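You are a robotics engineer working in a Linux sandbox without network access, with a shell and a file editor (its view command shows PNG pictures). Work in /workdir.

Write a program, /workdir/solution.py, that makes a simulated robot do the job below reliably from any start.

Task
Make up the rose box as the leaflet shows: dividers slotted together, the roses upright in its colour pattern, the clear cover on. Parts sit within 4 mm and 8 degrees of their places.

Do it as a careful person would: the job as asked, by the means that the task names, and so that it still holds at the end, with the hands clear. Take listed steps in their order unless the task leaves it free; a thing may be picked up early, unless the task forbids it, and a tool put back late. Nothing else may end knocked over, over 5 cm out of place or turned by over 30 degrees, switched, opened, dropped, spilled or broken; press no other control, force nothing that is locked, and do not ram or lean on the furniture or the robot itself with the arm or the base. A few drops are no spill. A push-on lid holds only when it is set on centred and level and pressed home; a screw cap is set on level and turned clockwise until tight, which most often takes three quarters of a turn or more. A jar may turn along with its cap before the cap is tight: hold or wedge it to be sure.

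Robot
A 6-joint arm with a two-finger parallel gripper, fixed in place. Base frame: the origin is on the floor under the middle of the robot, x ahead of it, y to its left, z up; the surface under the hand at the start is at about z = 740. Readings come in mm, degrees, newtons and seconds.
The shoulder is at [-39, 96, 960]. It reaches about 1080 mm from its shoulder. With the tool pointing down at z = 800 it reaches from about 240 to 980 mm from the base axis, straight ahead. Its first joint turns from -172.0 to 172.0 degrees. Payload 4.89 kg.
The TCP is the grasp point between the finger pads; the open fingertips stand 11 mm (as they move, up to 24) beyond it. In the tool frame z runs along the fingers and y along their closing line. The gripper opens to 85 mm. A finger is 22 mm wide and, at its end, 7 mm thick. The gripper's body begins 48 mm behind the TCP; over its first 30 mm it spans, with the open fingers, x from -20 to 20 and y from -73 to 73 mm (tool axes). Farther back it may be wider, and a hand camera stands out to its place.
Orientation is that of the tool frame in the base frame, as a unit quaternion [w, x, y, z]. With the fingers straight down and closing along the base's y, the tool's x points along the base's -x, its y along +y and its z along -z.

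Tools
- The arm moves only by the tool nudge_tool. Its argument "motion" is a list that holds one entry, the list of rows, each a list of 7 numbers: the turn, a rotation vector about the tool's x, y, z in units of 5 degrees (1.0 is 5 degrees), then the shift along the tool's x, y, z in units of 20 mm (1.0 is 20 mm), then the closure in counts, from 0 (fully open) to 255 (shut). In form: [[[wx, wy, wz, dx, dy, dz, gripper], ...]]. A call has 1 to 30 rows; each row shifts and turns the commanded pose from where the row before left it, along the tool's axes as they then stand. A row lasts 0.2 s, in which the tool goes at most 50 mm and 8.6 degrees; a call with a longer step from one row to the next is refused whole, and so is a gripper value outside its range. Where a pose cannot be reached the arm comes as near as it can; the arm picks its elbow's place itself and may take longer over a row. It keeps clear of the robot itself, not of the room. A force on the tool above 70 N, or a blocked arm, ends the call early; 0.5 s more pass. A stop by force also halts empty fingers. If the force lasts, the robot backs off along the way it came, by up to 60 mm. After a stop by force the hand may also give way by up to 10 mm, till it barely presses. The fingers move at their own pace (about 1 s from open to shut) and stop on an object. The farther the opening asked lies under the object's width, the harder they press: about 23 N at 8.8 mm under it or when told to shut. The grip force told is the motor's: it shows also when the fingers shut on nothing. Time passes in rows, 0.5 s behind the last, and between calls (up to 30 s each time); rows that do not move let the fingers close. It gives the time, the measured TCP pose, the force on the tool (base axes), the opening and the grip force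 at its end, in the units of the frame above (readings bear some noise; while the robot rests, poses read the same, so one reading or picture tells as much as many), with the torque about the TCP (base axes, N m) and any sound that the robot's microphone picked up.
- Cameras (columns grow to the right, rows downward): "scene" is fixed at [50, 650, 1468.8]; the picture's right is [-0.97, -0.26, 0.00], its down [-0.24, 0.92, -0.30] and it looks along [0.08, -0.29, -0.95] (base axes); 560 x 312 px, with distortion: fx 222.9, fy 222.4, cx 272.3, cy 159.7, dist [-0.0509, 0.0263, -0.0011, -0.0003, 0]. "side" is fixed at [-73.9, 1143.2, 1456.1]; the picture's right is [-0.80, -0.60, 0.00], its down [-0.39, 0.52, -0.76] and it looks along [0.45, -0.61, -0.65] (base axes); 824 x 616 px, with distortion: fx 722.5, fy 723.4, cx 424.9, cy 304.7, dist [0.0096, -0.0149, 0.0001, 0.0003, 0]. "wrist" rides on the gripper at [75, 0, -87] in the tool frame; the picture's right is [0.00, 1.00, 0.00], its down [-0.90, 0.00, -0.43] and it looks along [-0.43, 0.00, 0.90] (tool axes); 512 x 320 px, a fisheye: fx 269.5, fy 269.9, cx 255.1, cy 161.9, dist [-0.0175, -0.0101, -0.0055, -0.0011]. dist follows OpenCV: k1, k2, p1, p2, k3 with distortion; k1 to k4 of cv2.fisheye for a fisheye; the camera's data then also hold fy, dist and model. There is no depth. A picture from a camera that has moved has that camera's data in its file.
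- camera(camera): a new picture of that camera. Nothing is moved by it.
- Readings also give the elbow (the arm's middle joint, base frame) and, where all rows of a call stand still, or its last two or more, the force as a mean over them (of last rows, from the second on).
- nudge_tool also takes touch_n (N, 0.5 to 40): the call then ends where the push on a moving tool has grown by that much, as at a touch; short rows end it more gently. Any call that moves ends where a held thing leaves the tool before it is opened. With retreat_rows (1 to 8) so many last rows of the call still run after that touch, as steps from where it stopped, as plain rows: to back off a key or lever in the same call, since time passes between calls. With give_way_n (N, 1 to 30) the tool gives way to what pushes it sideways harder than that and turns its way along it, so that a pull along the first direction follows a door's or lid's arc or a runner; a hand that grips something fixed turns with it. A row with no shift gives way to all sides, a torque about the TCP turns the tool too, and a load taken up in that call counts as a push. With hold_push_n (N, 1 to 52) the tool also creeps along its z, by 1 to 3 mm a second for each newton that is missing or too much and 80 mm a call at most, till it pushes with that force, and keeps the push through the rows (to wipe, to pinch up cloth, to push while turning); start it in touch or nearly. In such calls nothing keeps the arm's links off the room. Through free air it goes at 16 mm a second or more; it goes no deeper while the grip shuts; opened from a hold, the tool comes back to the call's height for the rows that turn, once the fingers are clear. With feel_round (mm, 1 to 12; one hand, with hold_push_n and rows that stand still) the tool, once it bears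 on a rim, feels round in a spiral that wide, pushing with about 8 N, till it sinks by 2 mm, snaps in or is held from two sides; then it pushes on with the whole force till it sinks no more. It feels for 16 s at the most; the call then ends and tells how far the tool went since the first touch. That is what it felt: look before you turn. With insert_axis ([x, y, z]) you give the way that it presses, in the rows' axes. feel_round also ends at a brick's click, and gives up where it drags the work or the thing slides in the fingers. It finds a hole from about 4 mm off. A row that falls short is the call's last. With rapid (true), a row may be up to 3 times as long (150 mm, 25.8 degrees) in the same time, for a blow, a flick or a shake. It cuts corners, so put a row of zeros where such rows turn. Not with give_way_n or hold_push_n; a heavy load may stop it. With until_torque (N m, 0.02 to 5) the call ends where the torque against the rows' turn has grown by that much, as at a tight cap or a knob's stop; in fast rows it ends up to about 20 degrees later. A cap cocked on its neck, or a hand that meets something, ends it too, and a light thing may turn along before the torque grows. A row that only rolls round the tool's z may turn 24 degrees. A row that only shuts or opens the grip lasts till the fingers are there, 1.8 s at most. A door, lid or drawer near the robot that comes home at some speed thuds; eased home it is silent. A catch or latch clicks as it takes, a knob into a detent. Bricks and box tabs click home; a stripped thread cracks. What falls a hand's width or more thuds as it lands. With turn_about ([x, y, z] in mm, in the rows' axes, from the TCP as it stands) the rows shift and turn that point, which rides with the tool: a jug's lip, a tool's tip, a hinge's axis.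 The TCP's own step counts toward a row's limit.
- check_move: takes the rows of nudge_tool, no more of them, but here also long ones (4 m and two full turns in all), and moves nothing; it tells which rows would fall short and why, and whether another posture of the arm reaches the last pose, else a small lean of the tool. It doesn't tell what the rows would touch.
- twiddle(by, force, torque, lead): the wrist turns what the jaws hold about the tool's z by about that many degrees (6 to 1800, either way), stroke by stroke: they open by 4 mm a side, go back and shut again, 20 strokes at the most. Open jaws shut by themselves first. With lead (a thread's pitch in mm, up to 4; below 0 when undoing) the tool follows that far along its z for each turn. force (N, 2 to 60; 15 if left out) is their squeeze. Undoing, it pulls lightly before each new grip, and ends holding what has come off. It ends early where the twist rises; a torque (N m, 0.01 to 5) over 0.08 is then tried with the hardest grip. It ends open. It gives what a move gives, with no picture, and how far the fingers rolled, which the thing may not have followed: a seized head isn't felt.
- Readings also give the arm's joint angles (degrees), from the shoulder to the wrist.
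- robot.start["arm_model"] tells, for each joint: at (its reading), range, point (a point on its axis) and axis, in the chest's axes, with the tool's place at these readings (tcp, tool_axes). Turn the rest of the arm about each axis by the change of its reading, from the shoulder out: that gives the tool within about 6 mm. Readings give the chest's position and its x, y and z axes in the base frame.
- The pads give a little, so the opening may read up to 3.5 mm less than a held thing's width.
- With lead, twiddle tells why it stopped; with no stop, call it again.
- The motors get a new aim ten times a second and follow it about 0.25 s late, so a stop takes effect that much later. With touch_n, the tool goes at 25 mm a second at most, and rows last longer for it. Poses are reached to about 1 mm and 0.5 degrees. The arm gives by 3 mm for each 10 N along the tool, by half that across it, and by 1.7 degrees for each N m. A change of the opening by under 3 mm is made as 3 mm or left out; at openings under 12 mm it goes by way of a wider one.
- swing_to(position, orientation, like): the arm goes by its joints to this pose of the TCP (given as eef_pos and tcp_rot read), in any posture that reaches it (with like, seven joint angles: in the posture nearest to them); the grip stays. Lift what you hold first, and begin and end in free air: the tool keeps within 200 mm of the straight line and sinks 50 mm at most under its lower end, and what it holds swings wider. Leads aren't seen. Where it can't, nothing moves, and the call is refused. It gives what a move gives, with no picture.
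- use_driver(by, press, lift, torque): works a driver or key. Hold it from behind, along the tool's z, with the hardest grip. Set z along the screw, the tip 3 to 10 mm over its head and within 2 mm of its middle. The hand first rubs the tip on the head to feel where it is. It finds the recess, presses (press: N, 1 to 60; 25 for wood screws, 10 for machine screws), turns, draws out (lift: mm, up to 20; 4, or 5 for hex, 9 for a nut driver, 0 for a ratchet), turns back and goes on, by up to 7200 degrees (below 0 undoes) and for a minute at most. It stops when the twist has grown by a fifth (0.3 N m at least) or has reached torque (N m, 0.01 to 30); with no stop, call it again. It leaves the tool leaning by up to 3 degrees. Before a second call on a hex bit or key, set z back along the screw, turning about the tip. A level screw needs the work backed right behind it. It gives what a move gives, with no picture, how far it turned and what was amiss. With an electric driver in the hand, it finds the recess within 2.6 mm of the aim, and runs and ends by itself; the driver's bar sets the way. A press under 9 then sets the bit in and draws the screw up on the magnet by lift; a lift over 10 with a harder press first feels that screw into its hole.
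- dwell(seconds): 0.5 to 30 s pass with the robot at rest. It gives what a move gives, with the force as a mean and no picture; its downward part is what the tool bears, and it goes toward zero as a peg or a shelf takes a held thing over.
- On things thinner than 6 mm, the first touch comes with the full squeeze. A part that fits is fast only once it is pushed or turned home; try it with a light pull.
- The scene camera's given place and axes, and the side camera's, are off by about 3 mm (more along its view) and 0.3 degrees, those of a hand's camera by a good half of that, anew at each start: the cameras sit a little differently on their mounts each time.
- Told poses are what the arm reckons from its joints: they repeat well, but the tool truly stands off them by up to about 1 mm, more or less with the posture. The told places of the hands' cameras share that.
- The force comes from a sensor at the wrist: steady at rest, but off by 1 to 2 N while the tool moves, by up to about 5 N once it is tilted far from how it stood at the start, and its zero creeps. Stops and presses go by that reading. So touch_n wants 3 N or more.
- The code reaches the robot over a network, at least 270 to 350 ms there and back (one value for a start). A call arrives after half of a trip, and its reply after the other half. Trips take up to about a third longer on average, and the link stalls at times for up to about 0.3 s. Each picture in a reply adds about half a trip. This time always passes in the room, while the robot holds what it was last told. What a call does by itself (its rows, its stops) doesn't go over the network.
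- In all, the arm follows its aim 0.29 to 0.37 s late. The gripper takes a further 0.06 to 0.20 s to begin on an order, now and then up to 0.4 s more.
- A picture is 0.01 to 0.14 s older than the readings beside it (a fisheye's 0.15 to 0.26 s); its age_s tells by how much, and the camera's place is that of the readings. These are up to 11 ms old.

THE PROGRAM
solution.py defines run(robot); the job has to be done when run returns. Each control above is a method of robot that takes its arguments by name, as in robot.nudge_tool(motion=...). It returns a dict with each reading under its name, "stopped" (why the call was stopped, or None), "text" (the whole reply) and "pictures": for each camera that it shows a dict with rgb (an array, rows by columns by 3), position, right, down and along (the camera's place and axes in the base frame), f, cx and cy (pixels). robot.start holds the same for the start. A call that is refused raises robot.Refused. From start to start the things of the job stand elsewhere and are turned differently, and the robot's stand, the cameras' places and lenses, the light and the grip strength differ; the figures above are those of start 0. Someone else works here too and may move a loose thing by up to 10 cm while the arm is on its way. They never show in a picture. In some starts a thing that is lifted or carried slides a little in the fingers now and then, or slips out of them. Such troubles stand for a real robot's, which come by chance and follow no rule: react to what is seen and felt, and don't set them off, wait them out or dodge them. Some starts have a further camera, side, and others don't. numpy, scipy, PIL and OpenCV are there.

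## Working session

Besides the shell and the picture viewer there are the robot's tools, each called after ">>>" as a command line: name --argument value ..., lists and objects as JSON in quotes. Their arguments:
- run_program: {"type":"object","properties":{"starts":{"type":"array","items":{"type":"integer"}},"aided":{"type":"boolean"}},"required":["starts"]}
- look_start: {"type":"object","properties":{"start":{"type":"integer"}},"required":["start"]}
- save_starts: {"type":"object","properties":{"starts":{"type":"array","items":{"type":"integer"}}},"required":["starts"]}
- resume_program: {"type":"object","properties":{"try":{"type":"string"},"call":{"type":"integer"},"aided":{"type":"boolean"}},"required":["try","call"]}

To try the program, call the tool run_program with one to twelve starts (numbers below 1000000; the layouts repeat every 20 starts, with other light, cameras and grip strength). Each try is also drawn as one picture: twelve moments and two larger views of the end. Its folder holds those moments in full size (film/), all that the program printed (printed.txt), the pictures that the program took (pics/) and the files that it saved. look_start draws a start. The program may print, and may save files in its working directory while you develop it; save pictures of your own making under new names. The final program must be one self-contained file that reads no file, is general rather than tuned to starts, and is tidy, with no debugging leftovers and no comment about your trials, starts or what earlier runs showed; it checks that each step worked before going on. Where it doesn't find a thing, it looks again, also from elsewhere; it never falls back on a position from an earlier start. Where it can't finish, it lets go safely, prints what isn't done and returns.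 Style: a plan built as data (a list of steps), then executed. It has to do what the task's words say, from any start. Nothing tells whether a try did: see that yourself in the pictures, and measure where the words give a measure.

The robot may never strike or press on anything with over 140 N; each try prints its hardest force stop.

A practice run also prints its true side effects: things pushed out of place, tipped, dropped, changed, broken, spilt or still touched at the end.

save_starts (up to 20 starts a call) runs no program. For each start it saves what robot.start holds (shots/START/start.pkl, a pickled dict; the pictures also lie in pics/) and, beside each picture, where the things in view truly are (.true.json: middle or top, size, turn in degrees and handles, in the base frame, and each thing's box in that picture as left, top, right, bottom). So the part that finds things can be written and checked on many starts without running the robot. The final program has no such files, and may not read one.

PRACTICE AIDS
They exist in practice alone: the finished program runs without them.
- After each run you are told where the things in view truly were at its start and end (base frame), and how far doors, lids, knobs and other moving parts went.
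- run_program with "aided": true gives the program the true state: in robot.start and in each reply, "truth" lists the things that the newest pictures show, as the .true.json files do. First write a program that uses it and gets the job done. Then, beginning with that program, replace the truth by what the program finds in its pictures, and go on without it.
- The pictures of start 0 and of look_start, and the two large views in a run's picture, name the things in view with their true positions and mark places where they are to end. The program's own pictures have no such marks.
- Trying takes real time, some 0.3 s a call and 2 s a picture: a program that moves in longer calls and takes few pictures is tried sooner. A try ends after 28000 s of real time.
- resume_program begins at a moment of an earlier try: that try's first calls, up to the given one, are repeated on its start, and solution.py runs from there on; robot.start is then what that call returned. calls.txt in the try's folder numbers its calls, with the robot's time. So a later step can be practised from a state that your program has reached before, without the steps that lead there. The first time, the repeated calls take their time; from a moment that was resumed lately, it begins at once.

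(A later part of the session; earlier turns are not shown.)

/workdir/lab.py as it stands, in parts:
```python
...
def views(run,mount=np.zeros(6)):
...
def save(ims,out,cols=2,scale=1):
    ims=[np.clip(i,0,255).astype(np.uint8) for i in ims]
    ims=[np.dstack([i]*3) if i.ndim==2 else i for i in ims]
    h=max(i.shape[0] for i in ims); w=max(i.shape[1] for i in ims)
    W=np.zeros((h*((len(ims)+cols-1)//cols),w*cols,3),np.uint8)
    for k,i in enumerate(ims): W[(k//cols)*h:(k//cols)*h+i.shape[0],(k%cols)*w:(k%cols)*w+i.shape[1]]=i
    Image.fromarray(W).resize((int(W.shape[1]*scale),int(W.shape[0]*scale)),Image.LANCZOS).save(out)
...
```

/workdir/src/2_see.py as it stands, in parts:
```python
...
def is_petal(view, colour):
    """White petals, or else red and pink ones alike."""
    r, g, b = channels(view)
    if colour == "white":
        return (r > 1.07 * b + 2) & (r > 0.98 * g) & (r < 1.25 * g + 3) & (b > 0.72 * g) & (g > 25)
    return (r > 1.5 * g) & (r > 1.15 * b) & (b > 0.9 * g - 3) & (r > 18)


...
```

```bash
cd /workdir && cat src/3_job.py | head -420
```

```text
# ---------------------------------------------------------------- the job

DIVIDER_BITE, DIVIDER_LEAD = 15.0, 80.0     # the grip's depth, and its distance from the near end
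ROSE_OPEN, ROSE_GRIP = 52.0, 32.0           # paper roses bear only a light squeeze
ROSE_OPENINGS = (41.0, ROSE_OPEN)


def rose_obstacle(head):
    return Obstacle(Place(*head[:2], 0), (0, 0), HEAD_RADIUS + 1, head[2] + 17)


def level_obstacle(z):
    return Obstacle(Place(0, 0, 0), (1e4, 1e4), 0, z)


def rose_pose(head, axes, bite):
    """The pose that has a rose's head between the pads, `bite` short of the fingertips."""
    return Pose(head - axes[:, 2] * (tip_length(ROSE_GRIP) - bite), axes)


class Job:
    """What is known of the work place, and the things that can be done there."""

    def __init__(self, robot):
        self.robot, self.arm = robot, Arm(robot)
        self.mount, self.tint = np.zeros(6), 1.0
        self.bench = self.box = self.rack = self.cover = None
        self.views, self.roses, self.stale = [], [], True
        self.filled = set()             # the cells that have their rose
        self.taken_from = None          # the pose in which the held part was picked up

    # ---- looking

    def look(self):
        picture = self.robot.camera(camera="wrist")["pictures"]["wrist"]
        return View(picture, self.mount, self.arm.pose, self.arm.width, self.tint)

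    def look_from(self, pose, z=TRAVEL):
        if not self.taken_from:
            self.arm.opening = WIDEST
        self.arm.travel(self.arm.within_reach(pose), z)
        return self.look()

    def look_down_on(self, point, z):
        """A view from straight above a point, or from as near to that as the arm gets."""
        outward = self.arm.outward(point)
        poses = [camera_pose(np.array([*point[:2], z]), outward + by) for by in (0, 60, 100, 140)]
        return self.look_from(next(filter(self.arm.reaches, poses), poses[-1]), z)

    def box_candidates(self):
        """Points at which the box may be, from ever further looks."""
        arm = self.arm
        if self.box:
            yield self.box.at()[:2]
        else:
            yield from spot_box([View(picture) for picture in self.robot.start["pictures"].values()], arm.base)[:3]
        ahead = arm.outward(arm.pose.position)
        for by in (0, 50, -50, 100, -100):
            heading = np.clip(ahead + by, -130, 130)
            view = self.look_from(Pose(arm.base * [1, 1, 0] + 380 * direction(heading) + (SURVEY + 50) * UP,
                                       attitude(heading, 20)), SURVEY)
            scene = View(self.robot.camera(camera="scene")["pictures"]["scene"])
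            yield from spot_box([view, scene], arm.base)[:2]

    def search_for_box(self):
        for point in self.box_candidates():
            pose = camera_pose(np.array([*point, SURVEY]), self.arm.outward(point))
            view = self.look_from(pose.moved(-110 * direction(pose.heading)), SURVEY)
            fit = fit_mount([view], search_box(view, point))
            if fit:
                return fit[0].facing(self.box.yaw if self.box else self.arm.easier(fit[0], fit[0].yaw + 90) + 90)
        raise Setback("the box isn't to be seen")

    def find_box(self):
        """Find the box, and use its rim to learn how the hand's camera sits on its mount."""
        box = self.search_for_box()
        views = [self.look_from(Pose(box.at(z=z), attitude(box.yaw - 90 + by)), z)
                 for by, z in ((-90, 900), (0, 900), (90, 900), (0, 850))]
        fit = fit_mount(views, box)
        if not fit:
            raise Setback("the box's rim doesn't show in all views")
        (self.box, self.mount), self.tint = fit, measure_tint(views)
        self.bench = self.box
        note("box", self.box, "mount", self.mount)

    def measure_box(self, viewpoint, z):
        """Measure the box anew from the pose `viewpoint()`, wherever it has got to; gives the view."""
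        for _ in range(3):
            view = self.look_from(viewpoint(), z)
            box = fit_box(view, self.box)
            note("  box", box)
            if box and apart(box, self.box) < 4:
                self.box = box
                return view
            self.box = self.search_for_box()
        raise Setback("the box doesn't show well enough")

    def in_box(self, point, margin=0.0):
        return bool(np.all(np.abs(self.box.local(point)) < np.add(RIM_HALF, margin)))

    def on_bench(self, point):
        """Whether a point lies before the leaflet, which stands behind the box."""
        return self.bench.local(point)[1] > -175

    def loose_dividers(self, view):
        return [blob for blob in spot_dividers(view) if self.on_bench(blob.place) and not self.in_box(blob.place, 20)
                and not (self.cover and apart(blob.place, self.cover) < 130)]

    def survey(self, wide=False):
        """Look over the work place along the box's long axis and note where the parts are."""
        spots = [(along, 80) for along in (-330, -150, 30, 210, 390)]
        if wide:
            spots += [(570, 80), *((along, -50) for along in (540, 380, 220, 60, -100, -260, -420)), (-510, 80),
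                      *((along, 190) for along in (-330, -150, 30, 210, 390))]
        if self.bench.local(self.arm.pose.position)[0] > 0:
            spots[:5] = spots[4::-1]
        self.views, self.roses, self.stale = [], [], False
        for spot in spots:
            point = self.bench.at(*spot, SURVEY)
            heading = self.arm.easier(point, self.bench.yaw)
            self.views.append(self.look_from(Pose(point + 15 * direction(heading), attitude(heading)), SURVEY))
        seen = [(apart(rose.head, view.position), rose) for view in self.views for rose in spot_roses(view)
                if self.on_bench(rose.head)]
        for _, rose in sorted(seen, key=lambda entry: entry[0]):
            if all(apart(rose.head, other.head) > 32 for other in self.roses):
                self.roses.append(rose)
        self.cover = search_cover(self.views, self.box, 650)
        blobs = [blob for view in self.views for blob in self.loose_dividers(view)]
        self.rack = max(blobs, key=lambda blob: blob.length - 2 * blob.width).place if blobs else self.rack
        note("survey", [(r.colour[0], r.head[:2].round()) for r in self.roses], self.rack, self.cover)

    def searching(self, find):
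        """The result of `find()`, with a new and then a wider survey as long as it gives none."""
        for wide in (False, True) if self.stale else (None, False, True):
            if wide is not None:
                self.survey(wide)
            found = find()
            if found:
                return found
        raise Setback("the part isn't to be seen")

    def obstacles(self, but=None):
        """All that stands on the table, but for the rose whose head is at `but`."""
        a, b = RIM_HALF
        things = [Obstacle(self.box, RIM_HALF, 0, FLOOR + DIVIDER_HEIGHT)]
        things += [Obstacle(self.box.shifted(side * a, 0), (0, b), WALL + 2.5, RIM) for side in (-1, 1)]
        things += [Obstacle(self.box.shifted(0, side * b), (a, 0), WALL + 2.5, RIM) for side in (-1, 1)]
        heads = [rose.head for rose in self.roses] + [self.box.at(*cell, FLOOR + HEAD_HEIGHT) for cell in self.filled]
        things += [rose_obstacle(head) for head in heads if but is None or apart(head, but) > 28]
        if self.cover:
            things += [Obstacle(self.cover, COVER_HALF, 2, MAT + COVER_HEIGHT)]
        return things

    # ---- handling

    def take(self, pose, opening, grip, holds):
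        """Go down to a pose from just above it, shut to `grip` and check with `holds()`."""
        arm = self.arm
        if arm.move(pose, 5, touch=4):
            raise Setback("the fingers met something on the way down")
        arm.set_opening(grip)
        if not holds():
            arm.set_opening(opening)
            raise Setback("the fingers hold nothing")
        self.taken_from = arm.aim

    def let_go(self, opening):
        self.arm.set_opening(opening)
        self.taken_from = None
        self.arm.move(self.arm.within_reach(self.arm.aim.moved(40 * UP)), 12)

    def recover(self):
        """Put back what the hand still holds and get it clear."""
        arm = self.arm
        if self.taken_from and arm.grip > 1:
            arm.travel(self.taken_from.moved(45 * UP), COVER_TRAVEL)
            arm.move(self.taken_from, 3, touch=5)
            self.let_go(arm.width + 14)
        self.taken_from = None
        arm.rise(TRAVEL)
        self.stale = True

    # ---- the dividers

    def find_divider(self, length):
        """The place of a divider of this length in the rack, seen along its plane."""
        near, top = self.rack, MAT + DIVIDER_HEIGHT
        for aside in (0, 40, -80, 0, 0) if near else ():
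            near = near.facing(self.arm.outward(near))
            view = self.look_from(camera_pose(near.at(-100, 0, TRAVEL + 10), near.yaw))
            blobs = self.loose_dividers(view)
            note("  blobs", blobs)
            fitting = [blob.place for blob in blobs if abs(blob.length - length) < 14 and blob.width < 22]
            if not fitting:
                near = max(blobs, key=lambda blob: blob.length).place.shifted(0, aside) if blobs else near.shifted(0, aside)
                continue
            near = min(fitting, key=lambda place: apart(place, near)).facing(view.pose.heading)
            if abs(near.local(view.position)[1]) < 30 and abs(wrap(near.yaw - view.pose.heading)) < 4:
                line = fit_top_edge(view, near, top, (8 - length / 2, length / 2 - 30), 5)
                place = line and fit_near_end(view, line, length, top, 8)
                if place and abs(place.local(view.position)[1]) < 8:
                    self.rack = place
                    return place
                near = place or near
        return None

    def slot_divider(self, length, along, across):
        """Take a divider from the rack and slot it into the box."""
        arm = self.arm

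        def slot():
            place = self.box.shifted(along, across, 0 if length == LONG else 90)
            return place.facing(arm.outward(place))

        def grasp_at(place, top, lean):
            axes = attitude(place.yaw, lean)
            tip = place.at(DIVIDER_LEAD - length / 2, 0, top - DIVIDER_BITE)
            return Pose(tip - axes[:, 2] * tip_length(DIVIDER_THICKNESS), axes)

        place = self.searching(lambda: self.find_divider(length))
        note("divider", place)
        top = MAT + DIVIDER_HEIGHT
        lean = next((lean for lean in (0, 8, 16, 24)
                     if arm.reaches(*(grasp_at(where, top + 60, lean) for where in (place, slot())))), 24)
        grasp = grasp_at(place, top, lean)
        arm.opening = 16
        arm.travel(grasp.moved(30 * UP), grasp.position[2] + 30)
        arm.set_opening(16)
        self.take(grasp, 16, 0, lambda: 1.2 < arm.width < 5)
        grasp = arm.pose
        arm.move(arm.aim.moved(35 * UP), 10)

        def above_slot():
            return grasp.carrying(place, slot().shifted(-12)).moved(70 * UP)

        view = self.measure_box(above_slot, TRAVEL - 20)
        top += view.pose.position[2] - grasp.position[2]
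        held = place_in_hand(place, grasp, view.pose)
        line = fit_top_edge(view, held, top, (4 - length / 2, DIVIDER_LEAD - 22 - length / 2), 3)
        measured = line and fit_near_end(view, line, length, top, 7)
        note("  held", held, measured)
        if not measured:
            raise Setback("the divider doesn't show in the hand")
        seat = view.pose.carrying(measured, slot()).moved((FLOOR + DIVIDER_HEIGHT - top) * UP)
        self.insert(seat, slot(), length)
        self.let_go(16)
        self.press_home(grasp_at(slot(), FLOOR + DIVIDER_HEIGHT + DIVIDER_BITE, 0))

    def insert(self, seat, slot, length):
        """Dip the near end into the box, slide it up to its wall, level the divider and lower it."""
        arm, corner = self.arm, slot.at(-length / 2, 0, FLOOR)

        def pose(gap, z, rise=0.0):
            tilted = seat.turned(direction(slot.yaw - 90), np.degrees(rise / length), corner)
            return tilted.moved(gap * direction(slot.yaw) + (z - FLOOR) * UP)

        arm.move(pose(1.5, RIM + 4, 12), 20)
        hit = [arm.move(pose(1.5, RIM - 6, 12), 3, touch=4),
               arm.move(pose(-0.8, RIM - 6, 12), 1.2, touch=6),
               arm.move(pose(-0.5, RIM - 6), 3, touch=4),
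               arm.move(pose(-0.2, FLOOR - 3), 3, touch=7)]
        note("  insert", hit, arm.pose.position - seat.position)

    def press_home(self, pose):
        """Press with the shut fingertips, which should meet the part at the given pose."""
        arm = self.arm
        arm.set_opening(0)
        arm.move(pose.moved(12 * UP), 15)
        arm.move(pose.moved(-5 * UP), 3, touch=8)
        height = arm.pose.position[2] - pose.position[2]
        note("  pressed", height)
        arm.move(arm.aim.moved(30 * UP), 15)
        return height

    # ---- the roses

    def rose_grip(self, head, lean, bite, obstacles):
        """The reachable pose at an upright rose that leaves the fingers the most room, or None."""
        arm, best = self.arm, (-np.inf, None)
        for by in range(0, 360, 15):
            pose = rose_pose(head, attitude(self.box.yaw + by, lean), bite)
            if arm.reaches(pose, pose.moved(45 * UP)):
                room = clearances(pose, ROSE_OPENINGS, obstacles)
                merit = np.minimum(room, 9).sum() - abs(wrap(pose.heading - arm.outward(head))) / 150
                if room.min() > 1.5 and merit > best[0]:
                    best = merit, pose
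        return best[1]

    def measure_rose(self, guess):
        """Measure a rose from above and from aside; None if none of its colour is there."""
        for _ in range(3):
            above = self.look_down_on(guess.head, TRAVEL - 25)
            seen = spot_roses(above)
            self.roses = [rose for rose in self.roses if apart(rose.head, guess.head) > 30
                          and all(apart(rose.head, other.head) > 30 for other in seen)]
            self.roses += [rose for rose in seen if self.on_bench(rose.head) and not self.in_filled_cell(rose.head)]
            like = [rose for rose in self.roses if rose.colour == guess.colour
                    and any(rose is other for other in seen) and apart(rose.head, guess.head) < 120]
            if not like:
                return None
            rose = min(like, key=lambda rose: apart(rose.head, guess.head))
            if apart(rose.head, guess.head) < 20:
                aside = self.look_from(above.pose.moved(-60 * direction(above.pose.heading)), TRAVEL - 25)
                second = fit_head(aside, rose.colour, rose.head)
                if second is not None:
                    head, miss = cross_sights([above, aside], [rose.head, second])
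                    note("  rose", rose.colour, rose.head, head, miss)
                    if miss < 2 and TABLE + 12 < head[2] < RIM + 50:
                        return Rose(rose.colour, head, fit_axis([above, aside], head))
            guess = rose
        return None

    def in_filled_cell(self, point):
        return any(apart(point, self.box.at(*cell)) < 20 for cell in self.filled)

    def find_rose(self, colour):
        """A loose rose of this colour; one that has fallen into the box goes first."""
        tried = []
        while True:
            guesses = [rose for rose in self.roses if rose.colour == colour and not self.in_filled_cell(rose.head)
                       and all(apart(rose.head, point) > 20 for point in tried)]
            if not guesses:
                return None
            guess = min(guesses, key=lambda rose: apart(rose.head, self.box))
            tried.append(guess.head)
            rose = self.measure_rose(guess)
            if rose:
                return rose

    def take_rose(self, rose, pose):
        arm = self.arm
        arm.opening = ROSE_OPEN
        arm.travel(pose.moved(38 * UP), TRAVEL - 25)
        self.take(pose, ROSE_OPEN, ROSE_GRIP, lambda: arm.grip > 0.8)
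        self.roses = [other for other in self.roses if apart(other.head, rose.head) > 28]
        arm.move(arm.within_reach(arm.aim.moved(45 * UP)), 15)

    def put_rose(self, colour, pose, head):
        """Set the held rose down, which the given pose brings with its head to `head`."""
        arm = self.arm
        arm.travel(pose.moved(62 * UP), TRAVEL - 20)
        arm.move(pose.moved(12 * UP), 5, touch=3.5) or arm.move(pose.moved(-0.5 * UP), 3, touch=3.5)
        note("  put", arm.pose.position - pose.position, arm.width, arm.grip)
        if arm.pose.position[2] > pose.position[2] + 14:
            raise Setback("the rose met something on the way down")
        self.let_go(ROSE_OPEN - 2)
        self.roses.append(Rose(colour, head, UP))

    def free_spot(self):
        """A bare point of the mat, well away from everything, at which the arm moves freely."""
        grid = Grid(self.box, 600, 5.0)
        points = grid.at(MAT)
        bare = np.max([view.sample(is_mat(view) * view.clear, points) for view in self.views], 0) > 0.5
        room = cv2.distanceTransform(cv2.morphologyEx(np.uint8(bare), cv2.MORPH_CLOSE, np.ones((3, 3))), cv2.DIST_L2, 3) * grid.cell
        apart_from = np.min([obstacle.distance(points) for obstacle in self.obstacles()], 0)
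        radius = np.linalg.norm(grid.xy - self.arm.base[:2], axis=-1)
        merit = np.minimum(np.minimum(room * 2, apart_from), 90) - 0.3 * np.maximum(np.abs(radius - 620) - 100, 0)
        spot = points.reshape(-1, 3)[np.where(room > 30, merit, -1e3).argmax()]
        note("  spot", spot, merit.max())
        return spot

    def stand_up(self, rose):
        """Stand a fallen rose on a free spot; one that is hard to get at is first laid down there."""
        arm, azimuth = self.arm, bearing(rose.axis)
        spot, tilt = self.free_spot(), np.degrees(np.arccos(rose.axis[2]))
        others = self.obstacles(rose.head)
        ground = [level_obstacle(max(rose.head[2] - HEAD_HEIGHT, TABLE if rose.head[2] < MAT + 17 else MAT))]

        def usable(pose, obstacles):
            return (arm.reaches(pose, pose.moved(45 * UP)) and pose.axes[2, 2] < -0.6
                    and clearances(pose, ROSE_OPENINGS, obstacles).min() > 2)

        grasps = [rose_pose(rose.head, attitude(azimuth + by + flip, lean), 8)
                  for by in (0, 15, -15, 30, -30, 50, -50) for flip in (180, 0) for lean in range(-45, 46, 5)]
        grasps = [pose for pose in grasps if usable(pose, others + ground)]
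        note("  stand up", azimuth, tilt, len(grasps))
        for end_tilt, height in ((0, HEAD_HEIGHT), (LYING_TILT, HEAD_RADIUS + 0.5)):
            head = spot + height * UP
            spins = range(0, 360, 20) if end_tilt == 0 else [arm.outward(spot) + 180 + by - azimuth for by in (0, 30, -30)]
            ways = [(grasp, grasp.turned(direction(azimuth - 90), tilt - end_tilt, rose.head)
                     .turned(UP, spin, rose.head).moved(head - rose.head)) for grasp in grasps for spin in spins]
            ways.sort(key=lambda way: max(way[0].axes[2, 2], way[1].axes[2, 2]) + abs(way[1].axes[2, 1])
                      + abs(arm.posture(way[1])[1]) / 2000)
            for grasp, goal in ways:
                if usable(goal, others + [level_obstacle(MAT)]):
                    self.take_rose(rose, grasp)
                    arm.rise(TRAVEL)
                    self.put_rose(rose.colour, goal, head)
                    return
        raise Setback("the fallen rose can't be got at")

    def sits_in_cell(self, colour, cell):
        """Look whether a rose stands in the middle of a cell, and note it."""
        view = self.measure_box(lambda: camera_pose(self.box.at(0.7 * cell[0], cell[1] + 30, TRAVEL), self.box.yaw - 90),
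                                TRAVEL - 20)
        middle = self.box.at(*cell, FLOOR + HEAD_HEIGHT)
        head = fit_head(view, colour, middle)
        note("  in cell", cell, None if head is None else self.box.local(head) - cell)
        self.roses = [rose for rose in self.roses if apart(rose.head, middle) > 28]
        if head is not None and apart(head, middle) < 2.5:
            self.filled.add(cell)
        else:
            self.filled.discard(cell)
            self.roses.append(Rose(colour, middle if head is None else head, UP))
        return cell in self.filled

    def set_rose(self, colour, along, across):
        """See to it that a rose of this colour stands in the middle of a cell."""
        cell = (along, across)
        for _ in range(6):
            tried = cell in self.filled or any(apart(rose.head, self.box.at(*cell)) < 20 for rose in self.roses
                                               if rose.colour == colour)
            if tried and self.sits_in_cell(colour, cell):
                return
            rose = self.searching(lambda: self.find_rose(colour))
            if rose.axis[2] < 0.97:
                self.stand_up(rose)
            else:
```

```bash
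cd /workdir && cat src/3_job.py | tail -n +421; cat src/9_dev.py; cat lab.py; cat show.sh; cat build.sh
```

```text
                self.move_rose(rose, cell)
        raise Setback("the rose doesn't get into its place")

    def move_rose(self, rose, cell):
        def target():
            return self.box.at(*cell, FLOOR + HEAD_HEIGHT)

        rest = min((TABLE, FLOOR if self.in_box(rose.head) else MAT), key=lambda z: abs(z + HEAD_HEIGHT - rose.head[2]))
        head = np.array([*rose.head[:2], np.clip(rest + HEAD_HEIGHT, rose.head[2] - 3, rose.head[2] + 3)])
        for lean, bite in [(lean, bite) for lean in (0, 8, 16, 24, 32) for bite in (5, 1, -1.5)]:
            source, goal = (self.rose_grip(point, lean, bite, self.obstacles(head)) for point in (head, target()))
            if source and goal:
                break
        else:
            raise Setback("there is no way to grip the rose")
        note("  grip", lean, bite, source.heading, goal.heading)
        self.take_rose(rose, source)
        self.measure_box(lambda: camera_pose(self.box.at(0.6 * cell[0], 80, TRAVEL), self.box.yaw - 90), TRAVEL - 20)
        goal = self.rose_grip(target(), lean, bite, self.obstacles())
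        if not goal:
            raise Setback("the cell can't be got at")
        self.put_rose(rose.colour, goal, target())

    # ---- the cover

    def find_cover(self):
        """The cover's place and the height of its top, seen from two sides."""
        guess = self.cover
        if not guess:
            return None
        outward = self.arm.outward(guess)
        views = [self.look_from(camera_pose(guess.at(z=SURVEY - 20) - 70 * direction(outward + by), outward + by), SURVEY - 20)
                 for by in (90, -90)]
        self.cover = search_cover(views, guess, 270)
        fit = self.cover and fit_cover(views, self.cover, MAT + COVER_HEIGHT, 8, 6)
        note("cover", self.cover, fit)
        return fit if fit and apart(fit[0], guess) < 40 else None

    def cover_grasp(self, cover, top, across=False, lean=0, back=0.0, skew=0.0):
        """A pose at the bow, which is gripped across its width or else over its length."""
        heading = self.arm.easier(cover, cover.yaw + (90 if across else 0))
        point = cover.at() - back * direction(heading)
        axes = attitude(heading - skew * np.sign(wrap(heading - self.arm.outward(cover))), lean)
        tip = tip_length(BOW if across else KNOT)
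        position = point - axes[:, 2] * (tip - 8)
        position[2] = top + 3.5 + tip * np.cos(np.radians(lean)) + 11 * np.sin(np.radians(lean))
        return Pose(position, axes)

    def take_cover(self, pose, across):
        arm, width = self.arm, BOW if across else KNOT
        arm.opening = opening = min(width + 30, WIDEST)
        arm.travel(pose.moved(30 * UP), TRAVEL)
        self.take(pose, opening, 0, lambda: abs(arm.width - width) < 8)

    def put_cover_on(self):
        """Take the cover by its bow and lower it over the box."""
        arm = self.arm
        for _ in range(3):
            cover, top = self.searching(self.find_cover)
            ways = [(across, lean) for lean in range(0, 46, 5) for across in (False, True)]
            ways.sort(key=lambda way: way[1] + 25 * way[0])
            way = next((way for way in ways if arm.reaches(self.cover_grasp(cover, top + 30, *way),
                                                           self.cover_grasp(self.box, top + 60, *way))), None)
            if way:
                break
            self.draw_cover_near(cover, top)
        else:
            raise Setback("the cover is out of reach")
        note("  way", way)
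        self.take_cover(self.cover_grasp(cover, top, *way), way[0])
        grasp = arm.pose
        lift = COVER_TRAVEL - 842
        arm.move(arm.within_reach(arm.aim.moved(25 * UP)), 8)

        def above_box():
            pose = self.cover_grasp(self.box, top + lift, *way)
            return pose.moved(-(60 - way[1] * 3) * direction(pose.heading))

        view = self.measure_box(above_box, grasp.position[2] + lift)
        held = place_in_hand(cover, grasp, view.pose)
        top += view.pose.position[2] - grasp.position[2]
        fit = fit_cover([view], held, top, 6, 0.5)
        note("  held", held, top, fit)
        if not fit:
            raise Setback("the cover doesn't show in the hand")
        seat = view.pose.carrying(fit[0], self.box.facing(fit[0].yaw)).moved((LEDGE + COVER_HEIGHT - top) * UP)
        arm.move(seat.at_height(view.pose.position[2]), 15)
        arm.move(seat.moved((RIM - LEDGE + 8) * UP), 10)
        hit = arm.move(seat.moved(-6 * UP), 3, touch=10)
        note("  lowered", hit, arm.pose.position - seat.position)
        self.let_go(min(arm.width + 25, WIDEST))
        self.cover = self.box
        note("  on box", self.find_cover(), self.box)

    def draw_cover_near(self, cover, top):
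        """Take the near end of the bow of a far cover and set the cover down a little nearer."""
        arm = self.arm
        ways = [(across, lean, 0 if across else 24, skew)
                for skew in (0, 8, 16, 24) for lean in (35, 45) for across in (False, True)]
        way = next((way for way in ways if arm.reaches(self.cover_grasp(cover, top + 15, *way))), None)
        note("  draw near", way)
        if not way:
            raise Setback("the cover is out of reach")
        self.take_cover(self.cover_grasp(cover, top, *way), way[0])
        outward = arm.outward(cover)
        spin = np.clip(wrap(outward - arm.aim.heading), -25, 25)
        rim = np.array([point for line in rim_lines(self.box) for point in np.linspace(*line, 12)]) * [1, 1, 0]
        goals = [Place(*(cover.at() - 70 * direction(outward + by))[:2], cover.yaw + part * spin)
                 for by in (0, 20, -20, 40, -40) for part in (1, 0)]
        goal = max(goals, key=lambda place: min(Obstacle(place, COVER_HALF, 0, 0).distance(rim).min(), 30))
        start = arm.aim
        arm.move(start.carrying(cover, goal).moved(2 * UP), 6, touch=20)
        self.let_go(min(arm.width + 25, WIDEST))
        self.cover = goal

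    def withdraw(self):
        self.recover()
        self.arm.rise(SURVEY)


COVER_TRAVEL = 925.0


def place_in_hand(place, grasp, pose):
    """Where a part is that was picked up at `place` in the pose `grasp`."""
    spin = wrap(pose.heading - grasp.heading)
    point = pose.position + turn(UP, spin) @ (place.at() - grasp.position)
    return Place(point[0], point[1], place.yaw + spin)


# ---------------------------------------------------------------- the plan

Step = namedtuple("Step", "name action arguments")
HALF = PITCH / 2
PATTERN = {
    "white": [(-HALF, 0), (HALF, 0)],
    "pink": [(-HALF, -PITCH), (HALF, -PITCH), (-3 * HALF, 0), (3 * HALF, 0), (-HALF, PITCH), (HALF, PITCH)],
    "red": [(along, across) for across in (-PITCH, PITCH) for along in (-3 * HALF, 3 * HALF)],
}
PLAN = [
    Step("find the box", Job.find_box, ()),
    Step("find the parts", Job.survey, ()),
    *(Step("slot in a long divider", Job.slot_divider, (LONG, 0, across)) for across in (-HALF, HALF)),
    *(Step("slot in a short divider", Job.slot_divider, (SHORT, along, 0)) for along in (0, -PITCH, PITCH)),
    *(Step(f"set a {colour} rose", Job.set_rose, (colour, *cell)) for colour, cells in PATTERN.items() for cell in cells),
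    *(Step(f"check a {colour} rose", Job.set_rose, (colour, *cell)) for colour, cells in PATTERN.items() for cell in cells),
    Step("put the cover on", Job.put_cover_on, ()),
]
ATTEMPTS = 4


def carry_out(job, step):
    for _ in range(ATTEMPTS):
        try:
            note("STEP", step.name, step.arguments)
            step.action(job, *step.arguments)
            return True
        except Setback as setback:
            note("SETBACK", setback)
            print(f"{step.name}: {setback}"[:120])
            job.recover()
    return False


def run(robot):
    job = Job(robot)
    for index, step in enumerate(PLAN):
        if not carry_out(job, step):
            print("Not done:", "; ".join(step.name for step in PLAN[index:])[:100])
            break
    job.withdraw()


import json as _json, traceback as _tb
np.set_printoptions(suppress=True,precision=2,linewidth=220)
_F=open('dev.txt','w')
def note(*a):
    def f(x):
        if isinstance(x,Place): return 'P(%.1f,%.1f,%.2f)'%tuple(x)
        if isinstance(x,(float,np.floating)): return '%.2f'%x
        if isinstance(x,(list,tuple)): return '('+' '.join(f(y) for y in x)+')'
        return str(x)
    print(*[f(x) for x in a],file=_F,flush=True)
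class _Log:
    def __init__(s,r): s._r=r; s.start=r.start; s.Refused=r.Refused; s.n=0; s.last=r.start; s.f=open('log.jsonl','w'); s.truth=r.start.get('truth')
    def __getattr__(s,name):
        def call(**kw):
            r=getattr(s._r,name)(**kw); s.n+=1
            if 'truth' in r: s.truth=r['truth']
            if 'eef_pos' in r:
                s.last=r
                extra={k:v for k,v in kw.items() if k!='motion'}
                note('   #%d'%s.n,'t',r['t'],str(r['eef_pos']),'F',str(r['contact_force']),'M',str(r['moment']),'w',r['gripper_width'],r['finger_force'],extra or '',(r['stopped'] or '')[:120], str([l for l in r['text'].split('\n') if 'sound' in l or 'short' in l or 'felt' in l] or ''))
            if name=='camera':
                p=r['pictures'][kw['camera']]
                s.f.write(_json.dumps({'n':s.n,'cam':kw['camera'],'pos':[float(x) for x in p['position']],'eef':s.last['eef_pos'],'rot':s.last['tcp_rot'],'w':s.last['gripper_width'],'truth':r.get('truth'),'mount':[float(x) for x in _JOB[0].mount] if _JOB else [0]*6})+'\n'); s.f.flush()
                note('   #%d'%s.n,'picture',kw['camera'])
            return r
        return call
_JOB=[]
_init=Job.__init__
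def _i(self,*a,**k): _init(self,*a,**k); _JOB[:]=[self]
Job.__init__=_i
_run=run
def run(robot):
    try: _run(_Log(robot))
    except Exception:
        note(_tb.format_exc()); raise
import json, glob, pickle, numpy as np, cv2, sys
from PIL import Image
np.set_printoptions(suppress=True,precision=2,linewidth=220)
exec(open('src/1_core.py').read()); exec(open('src/2_see.py').read())
def loadpic(f):
    d=json.load(open(f[:-4]+'.json')); d['rgb']=np.array(Image.open(f).convert('RGB')); return d
def views(run,mount=np.zeros(6)):
    fs=sorted(glob.glob(f'runs/{run}/pics/*_wrist.png'))
    fs=[f for f in fs if not f.endswith('000_wrist.png')]
    L=[json.loads(l) for l in open(f'runs/{run}/log.jsonl')]
    L=[l for l in L if l['cam']=='wrist']
    out=[]
    for f,l in zip(fs[-len(L):],L):
        w,x,y,z=l['rot']
        v=View(loadpic(f),np.array(l.get('mount',mount),float),Pose(np.array(l['eef']),Rotation.from_quat([x,y,z,w]).as_matrix()),l['w']); v.file=f; v.log=l
        out.append(v)
    t=measure_tint(out[:5])
    for v in out: v.rgb=np.float32(v.rgb/t); v.tint=t
    return out
def truth(s):
    T={}
    for f in glob.glob(f'shots/{s}/**/*.true.json',recursive=True):
        d=json.load(open(f))
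        for t in (d if isinstance(d,list) else d.get('things',[])): T[t['name']]=t
    return T
def save(ims,out,cols=2,scale=1):
    ims=[np.clip(i,0,255).astype(np.uint8) for i in ims]
    ims=[np.dstack([i]*3) if i.ndim==2 else i for i in ims]
    h=max(i.shape[0] for i in ims); w=max(i.shape[1] for i in ims)
    W=np.zeros((h*((len(ims)+cols-1)//cols),w*cols,3),np.uint8)
    for k,i in enumerate(ims): W[(k//cols)*h:(k//cols)*h+i.shape[0],(k%cols)*w:(k%cols)*w+i.shape[1]]=i
    Image.fromarray(W).resize((int(W.shape[1]*scale),int(W.shape[0]*scale)),Image.LANCZOS).save(out)
MOUNTS={0:[0.05,1.24,1.49,.2,-.17,-.03],6:[1.14,-.12,.29,.2,.15,.03],9:[.33,1.94,2.45,.1,-.18,-.02],15:[.53,-1.12,.91,.15,-.15,-.01],16:[1.38,-.38,-1.82,.03,-.34,-.02]}
# usage: show.sh run  -> condensed log
grep -v "^   #" runs/$1/dev.txt | grep -v "blobs\|^  box" | cut -c1-${2:-150}
cat src/1_core.py src/2_see.py src/3_job.py src/9_dev.py > solution.py && python3 -m py_compile solution.py
```

```bash
cd /workdir && ls runs; for s in 0 6; do echo == $s; sh show.sh 012_start$s 140 | head -70; done
```

```text
002_start0
003_start0
004_start0
005_start0
005_start10
005_start15
005_start16
005_start6
005_start9
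006_start0
007_start0
008_start0
009_start0
010_start0
011_start0
012_start0
012_start15
012_start6
012_start9
== 0
STEP find the box ()
box P(424.8,425.6,90.17) mount [ 0.1   0.73  1.26  0.26 -0.15 -0.02]
STEP find the parts ()
survey ((r [324. 617.]) (p [387. 741.]) (r [386. 617.]) (w [386. 803.]) (w [262. 741.]) (p [263. 413.]) (p [262. 803.]) (p [324. 679.]) (p [
STEP slot in a long divider (231.00 0 -29.00)
divider P(517.4,709.7,90.23)
  held P(453.9,413.1,90.15) P(453.5,413.4,90.37)
  insert (False False False False) [ 0.23 -0.23 -0.3 ]
  pressed -0.35
STEP slot in a long divider (231.00 0 29.00)
divider P(544.0,710.1,-269.80)
  held P(396.5,413.3,-269.88) P(396.9,413.2,-269.81)
  insert (False False False True) [ 0.38 -0.4  -0.3 ]
  pressed -0.55
STEP slot in a short divider (173.00 0 0)
divider P(491.8,710.0,90.07)
  held P(413.0,425.1,0.46) P(412.6,424.9,0.51)
  insert (False False False True) [-0.38 -0.09 -0.4 ]
  pressed -0.45
STEP slot in a short divider (173.00 -58.00 0)
divider P(465.8,709.6,90.16)
  held P(412.3,367.3,0.18) P(412.1,368.1,0.75)
  insert (False False False False) [-0.01  0.43 -0.4 ]
  pressed -0.55
STEP slot in a short divider (173.00 58.00 0)
divider P(439.9,709.8,90.13)
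  held P(412.1,483.8,0.31) P(412.3,484.7,0.72)
  insert (False False False False) [-0.53  0.1  -0.4 ]
  pressed -0.25
STEP set a white rose (white -29.00 0)
  rose white [386.27 802.65 789.  ] [386.36 802.74 790.42] 0.11
  grip 0 5 74.92 44.92
  put [ 0.41 -0.07  0.03] 33.20 2.30
  in cell (-29.00 0) None
survey ((r [324. 617.]) (p [386. 741.]) (r [386. 617.]) (w [427. 401.]) (p [263. 413.]) (w [262. 740.]) (p [262. 802.]) (p [324. 678.]) (p [
survey ((p [386. 740.]) (w [263. 741.]) (p [263. 414.]) (p [262. 803.]) (r [324. 617.]) (r [386. 617.]) (p [261. 645.]) (w [426. 401.]) (r [
SETBACK the part isn't to be seen
STEP set a white rose (white -29.00 0)
survey ((r [324. 616.]) (p [386. 741.]) (r [386. 617.]) (p [263. 413.]) (w [426. 401.]) (w [262. 741.]) (p [262. 803.]) (p [324. 678.]) (p [
survey ((p [386. 741.]) (w [263. 741.]) (p [263. 414.]) (p [262. 803.]) (r [324. 617.]) (r [386. 617.]) (p [261. 645.]) (w [427. 401.]) (r [
SETBACK the part isn't to be seen
STEP set a white rose (white -29.00 0)
survey ((r [324. 617.]) (p [387. 741.]) (r [386. 618.]) (w [262. 741.]) (w [427. 401.]) (p [264. 413.]) (p [262. 803.]) (p [324. 679.]) (p [
survey ((p [386. 740.]) (w [263. 741.]) (p [263. 414.]) (p [262. 803.]) (r [324. 617.]) (r [386. 618.]) (p [261. 645.]) (w [426. 401.]) (r [
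SETBACK the part isn't to be seen
STEP set a white rose (white -29.00 0)
survey ((p [386. 741.]) (r [324. 617.]) (r [386. 617.]) (w [426. 401.]) (p [263. 413.]) (w [262. 741.]) (p [262. 803.]) (p [324. 679.]) (p [
survey ((p [386. 741.]) (w [263. 741.]) (p [263. 414.]) (r [324. 617.]) (p [262. 803.]) (r [386. 617.]) (p [262. 645.]) (w [426. 401.]) (r [
SETBACK the part isn't to be seen
== 6
STEP find the box ()
box P(724.4,-475.4,89.77) mount [ 1.33 -0.29  0.19  0.2   0.18  0.03]
STEP find the parts ()
survey ((p [ 624. -221.]) (r [ 686. -221.]) (r [ 586. -385.]) (p [624. -97.]) (r [ 566. -554.]) (w [686. -98.]) (r [ 623. -284.]) (w [ 557. 
STEP slot in a long divider (231.00 0 -29.00)
divider P(817.7,-189.9,-90.24)
  held P(753.1,-463.6,-90.24) P(754.1,-463.8,-90.39)
  insert (False False False False) [0.72 0.59 0.  ]
  pressed -0.75
STEP slot in a long divider (231.00 0 29.00)
divider P(843.4,-190.3,-90.27)
  held P(696.0,-462.1,-90.27) P(696.5,-461.3,-90.36)
  insert (False False False False) [ 0.01 -0.23  0.1 ]
  pressed -0.65
STEP slot in a short divider (173.00 0 0)
divider P(791.8,-190.0,-90.36)
  held P(713.2,-473.9,-0.15) P(712.4,-473.7,-0.20)
  insert (False False False False) [-0.74 -0.16  0.2 ]
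  pressed -0.65
STEP slot in a short divider (173.00 -58.00 0)
divider P(765.3,-190.1,-90.34)
  held P(712.0,-531.2,-0.13) P(711.1,-530.9,-0.20)
  insert (False False False False) [-0.62  0.28  0.1 ]
  pressed -0.85
STEP slot in a short divider (173.00 58.00 0)
divider P(739.3,-188.3,-90.20)
  held P(711.6,-416.1,-0.20) P(712.6,-415.9,-0.14)
  insert (False False False False) [-0.53 -0.32  0.  ]
  pressed -0.65
STEP set a white rose (white -29.00 0)
  rose white [ 557.04 -178.95  789.  ] [ 557.04 -178.93  789.38] 0.02
  grip 0 5 -15.20 -30.20
  put [-0.04  0.04  0.63] 32.40 2.20
  in cell (-29.00 0) [-2.83 -3.24]
  rose white [685.17 -96.98 789.  ] [685.13 -97.23 787.37] 0.25
  grip 0 5 -45.18 -30.18
  put [-0.07 -0.13 53.53] 32.80 2.50
SETBACK the rose met something on the way down
STEP set a white rose (white -29.00 0)
survey ((p [ 623. -221.]) (r [ 685. -221.]) (r [ 587. -385.]) (p [623. -97.]) (r [ 567. -554.]) (w [685. -98.]) (r [ 623. -284.]) (p [548. -
  rose white [685.12 -97.51 789.  ] [685.14 -97.52 786.81] 0.00
  grip 0 5 -45.06 -30.06
SETBACK the fingers hold nothing
STEP set a white rose (white -29.00 0)
survey ((p [ 623. -221.]) (r [ 685. -221.]) (r [ 587. -385.]) (p [623. -97.]) (r [ 567. -554.]) (w [685. -99.]) (r [ 623. -284.]) (p [548. -
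  rose white [684.55 -97.79 789.  ] [684.51 -97.98 788.16] 0.19
  grip 0 5 -45.06 -30.06
  put [-0.72 -0.14 58.93] 32.40 1.90
SETBACK the rose met something on the way down
STEP set a white rose (white -29.00 0)
survey ((p [ 624. -221.]) (r [ 685. -221.]) (r [ 587. -385.]) (p [623. -97.]) (r [ 566. -554.]) (w [684. -99.]) (r [ 623. -284.]) (p [548. -
  rose white [684.27 -98.66 789.  ] [684.25 -98.7  787.1 ] 0.04
  grip 0 5 -45.12 -30.12
  put [ 0.29 -0.06 53.63] 33.20 2.10
SETBACK the rose met something on the way down
```

```bash
cd /workdir && cat > t20.py <<'EOF'
from lab import *
import re
def find_n(run,pat,k=0):
    L=open(f'runs/{run}/dev.txt').read().split('\n')
    idx=[i for i,l in enumerate(L) if pat in l][k]
    for j in range(idx,-1,-1):
        m=re.match(r'\s+#(\d+) picture',L[j])
        if m: return int(m.group(1))
ims=[]
for run in ('012_start0','012_start6','012_start15'):
    V=views(run)
    n=find_n(run,'in cell')
    v=[v for v in V if v.log['n']==n][0]
    ims+= [v.rgb*1.2, is_petal(v,'white')*255.]
save(ims,'v/a.png',2,1.3)
EOF
python3 t20.py
```

```text
(no output)
```

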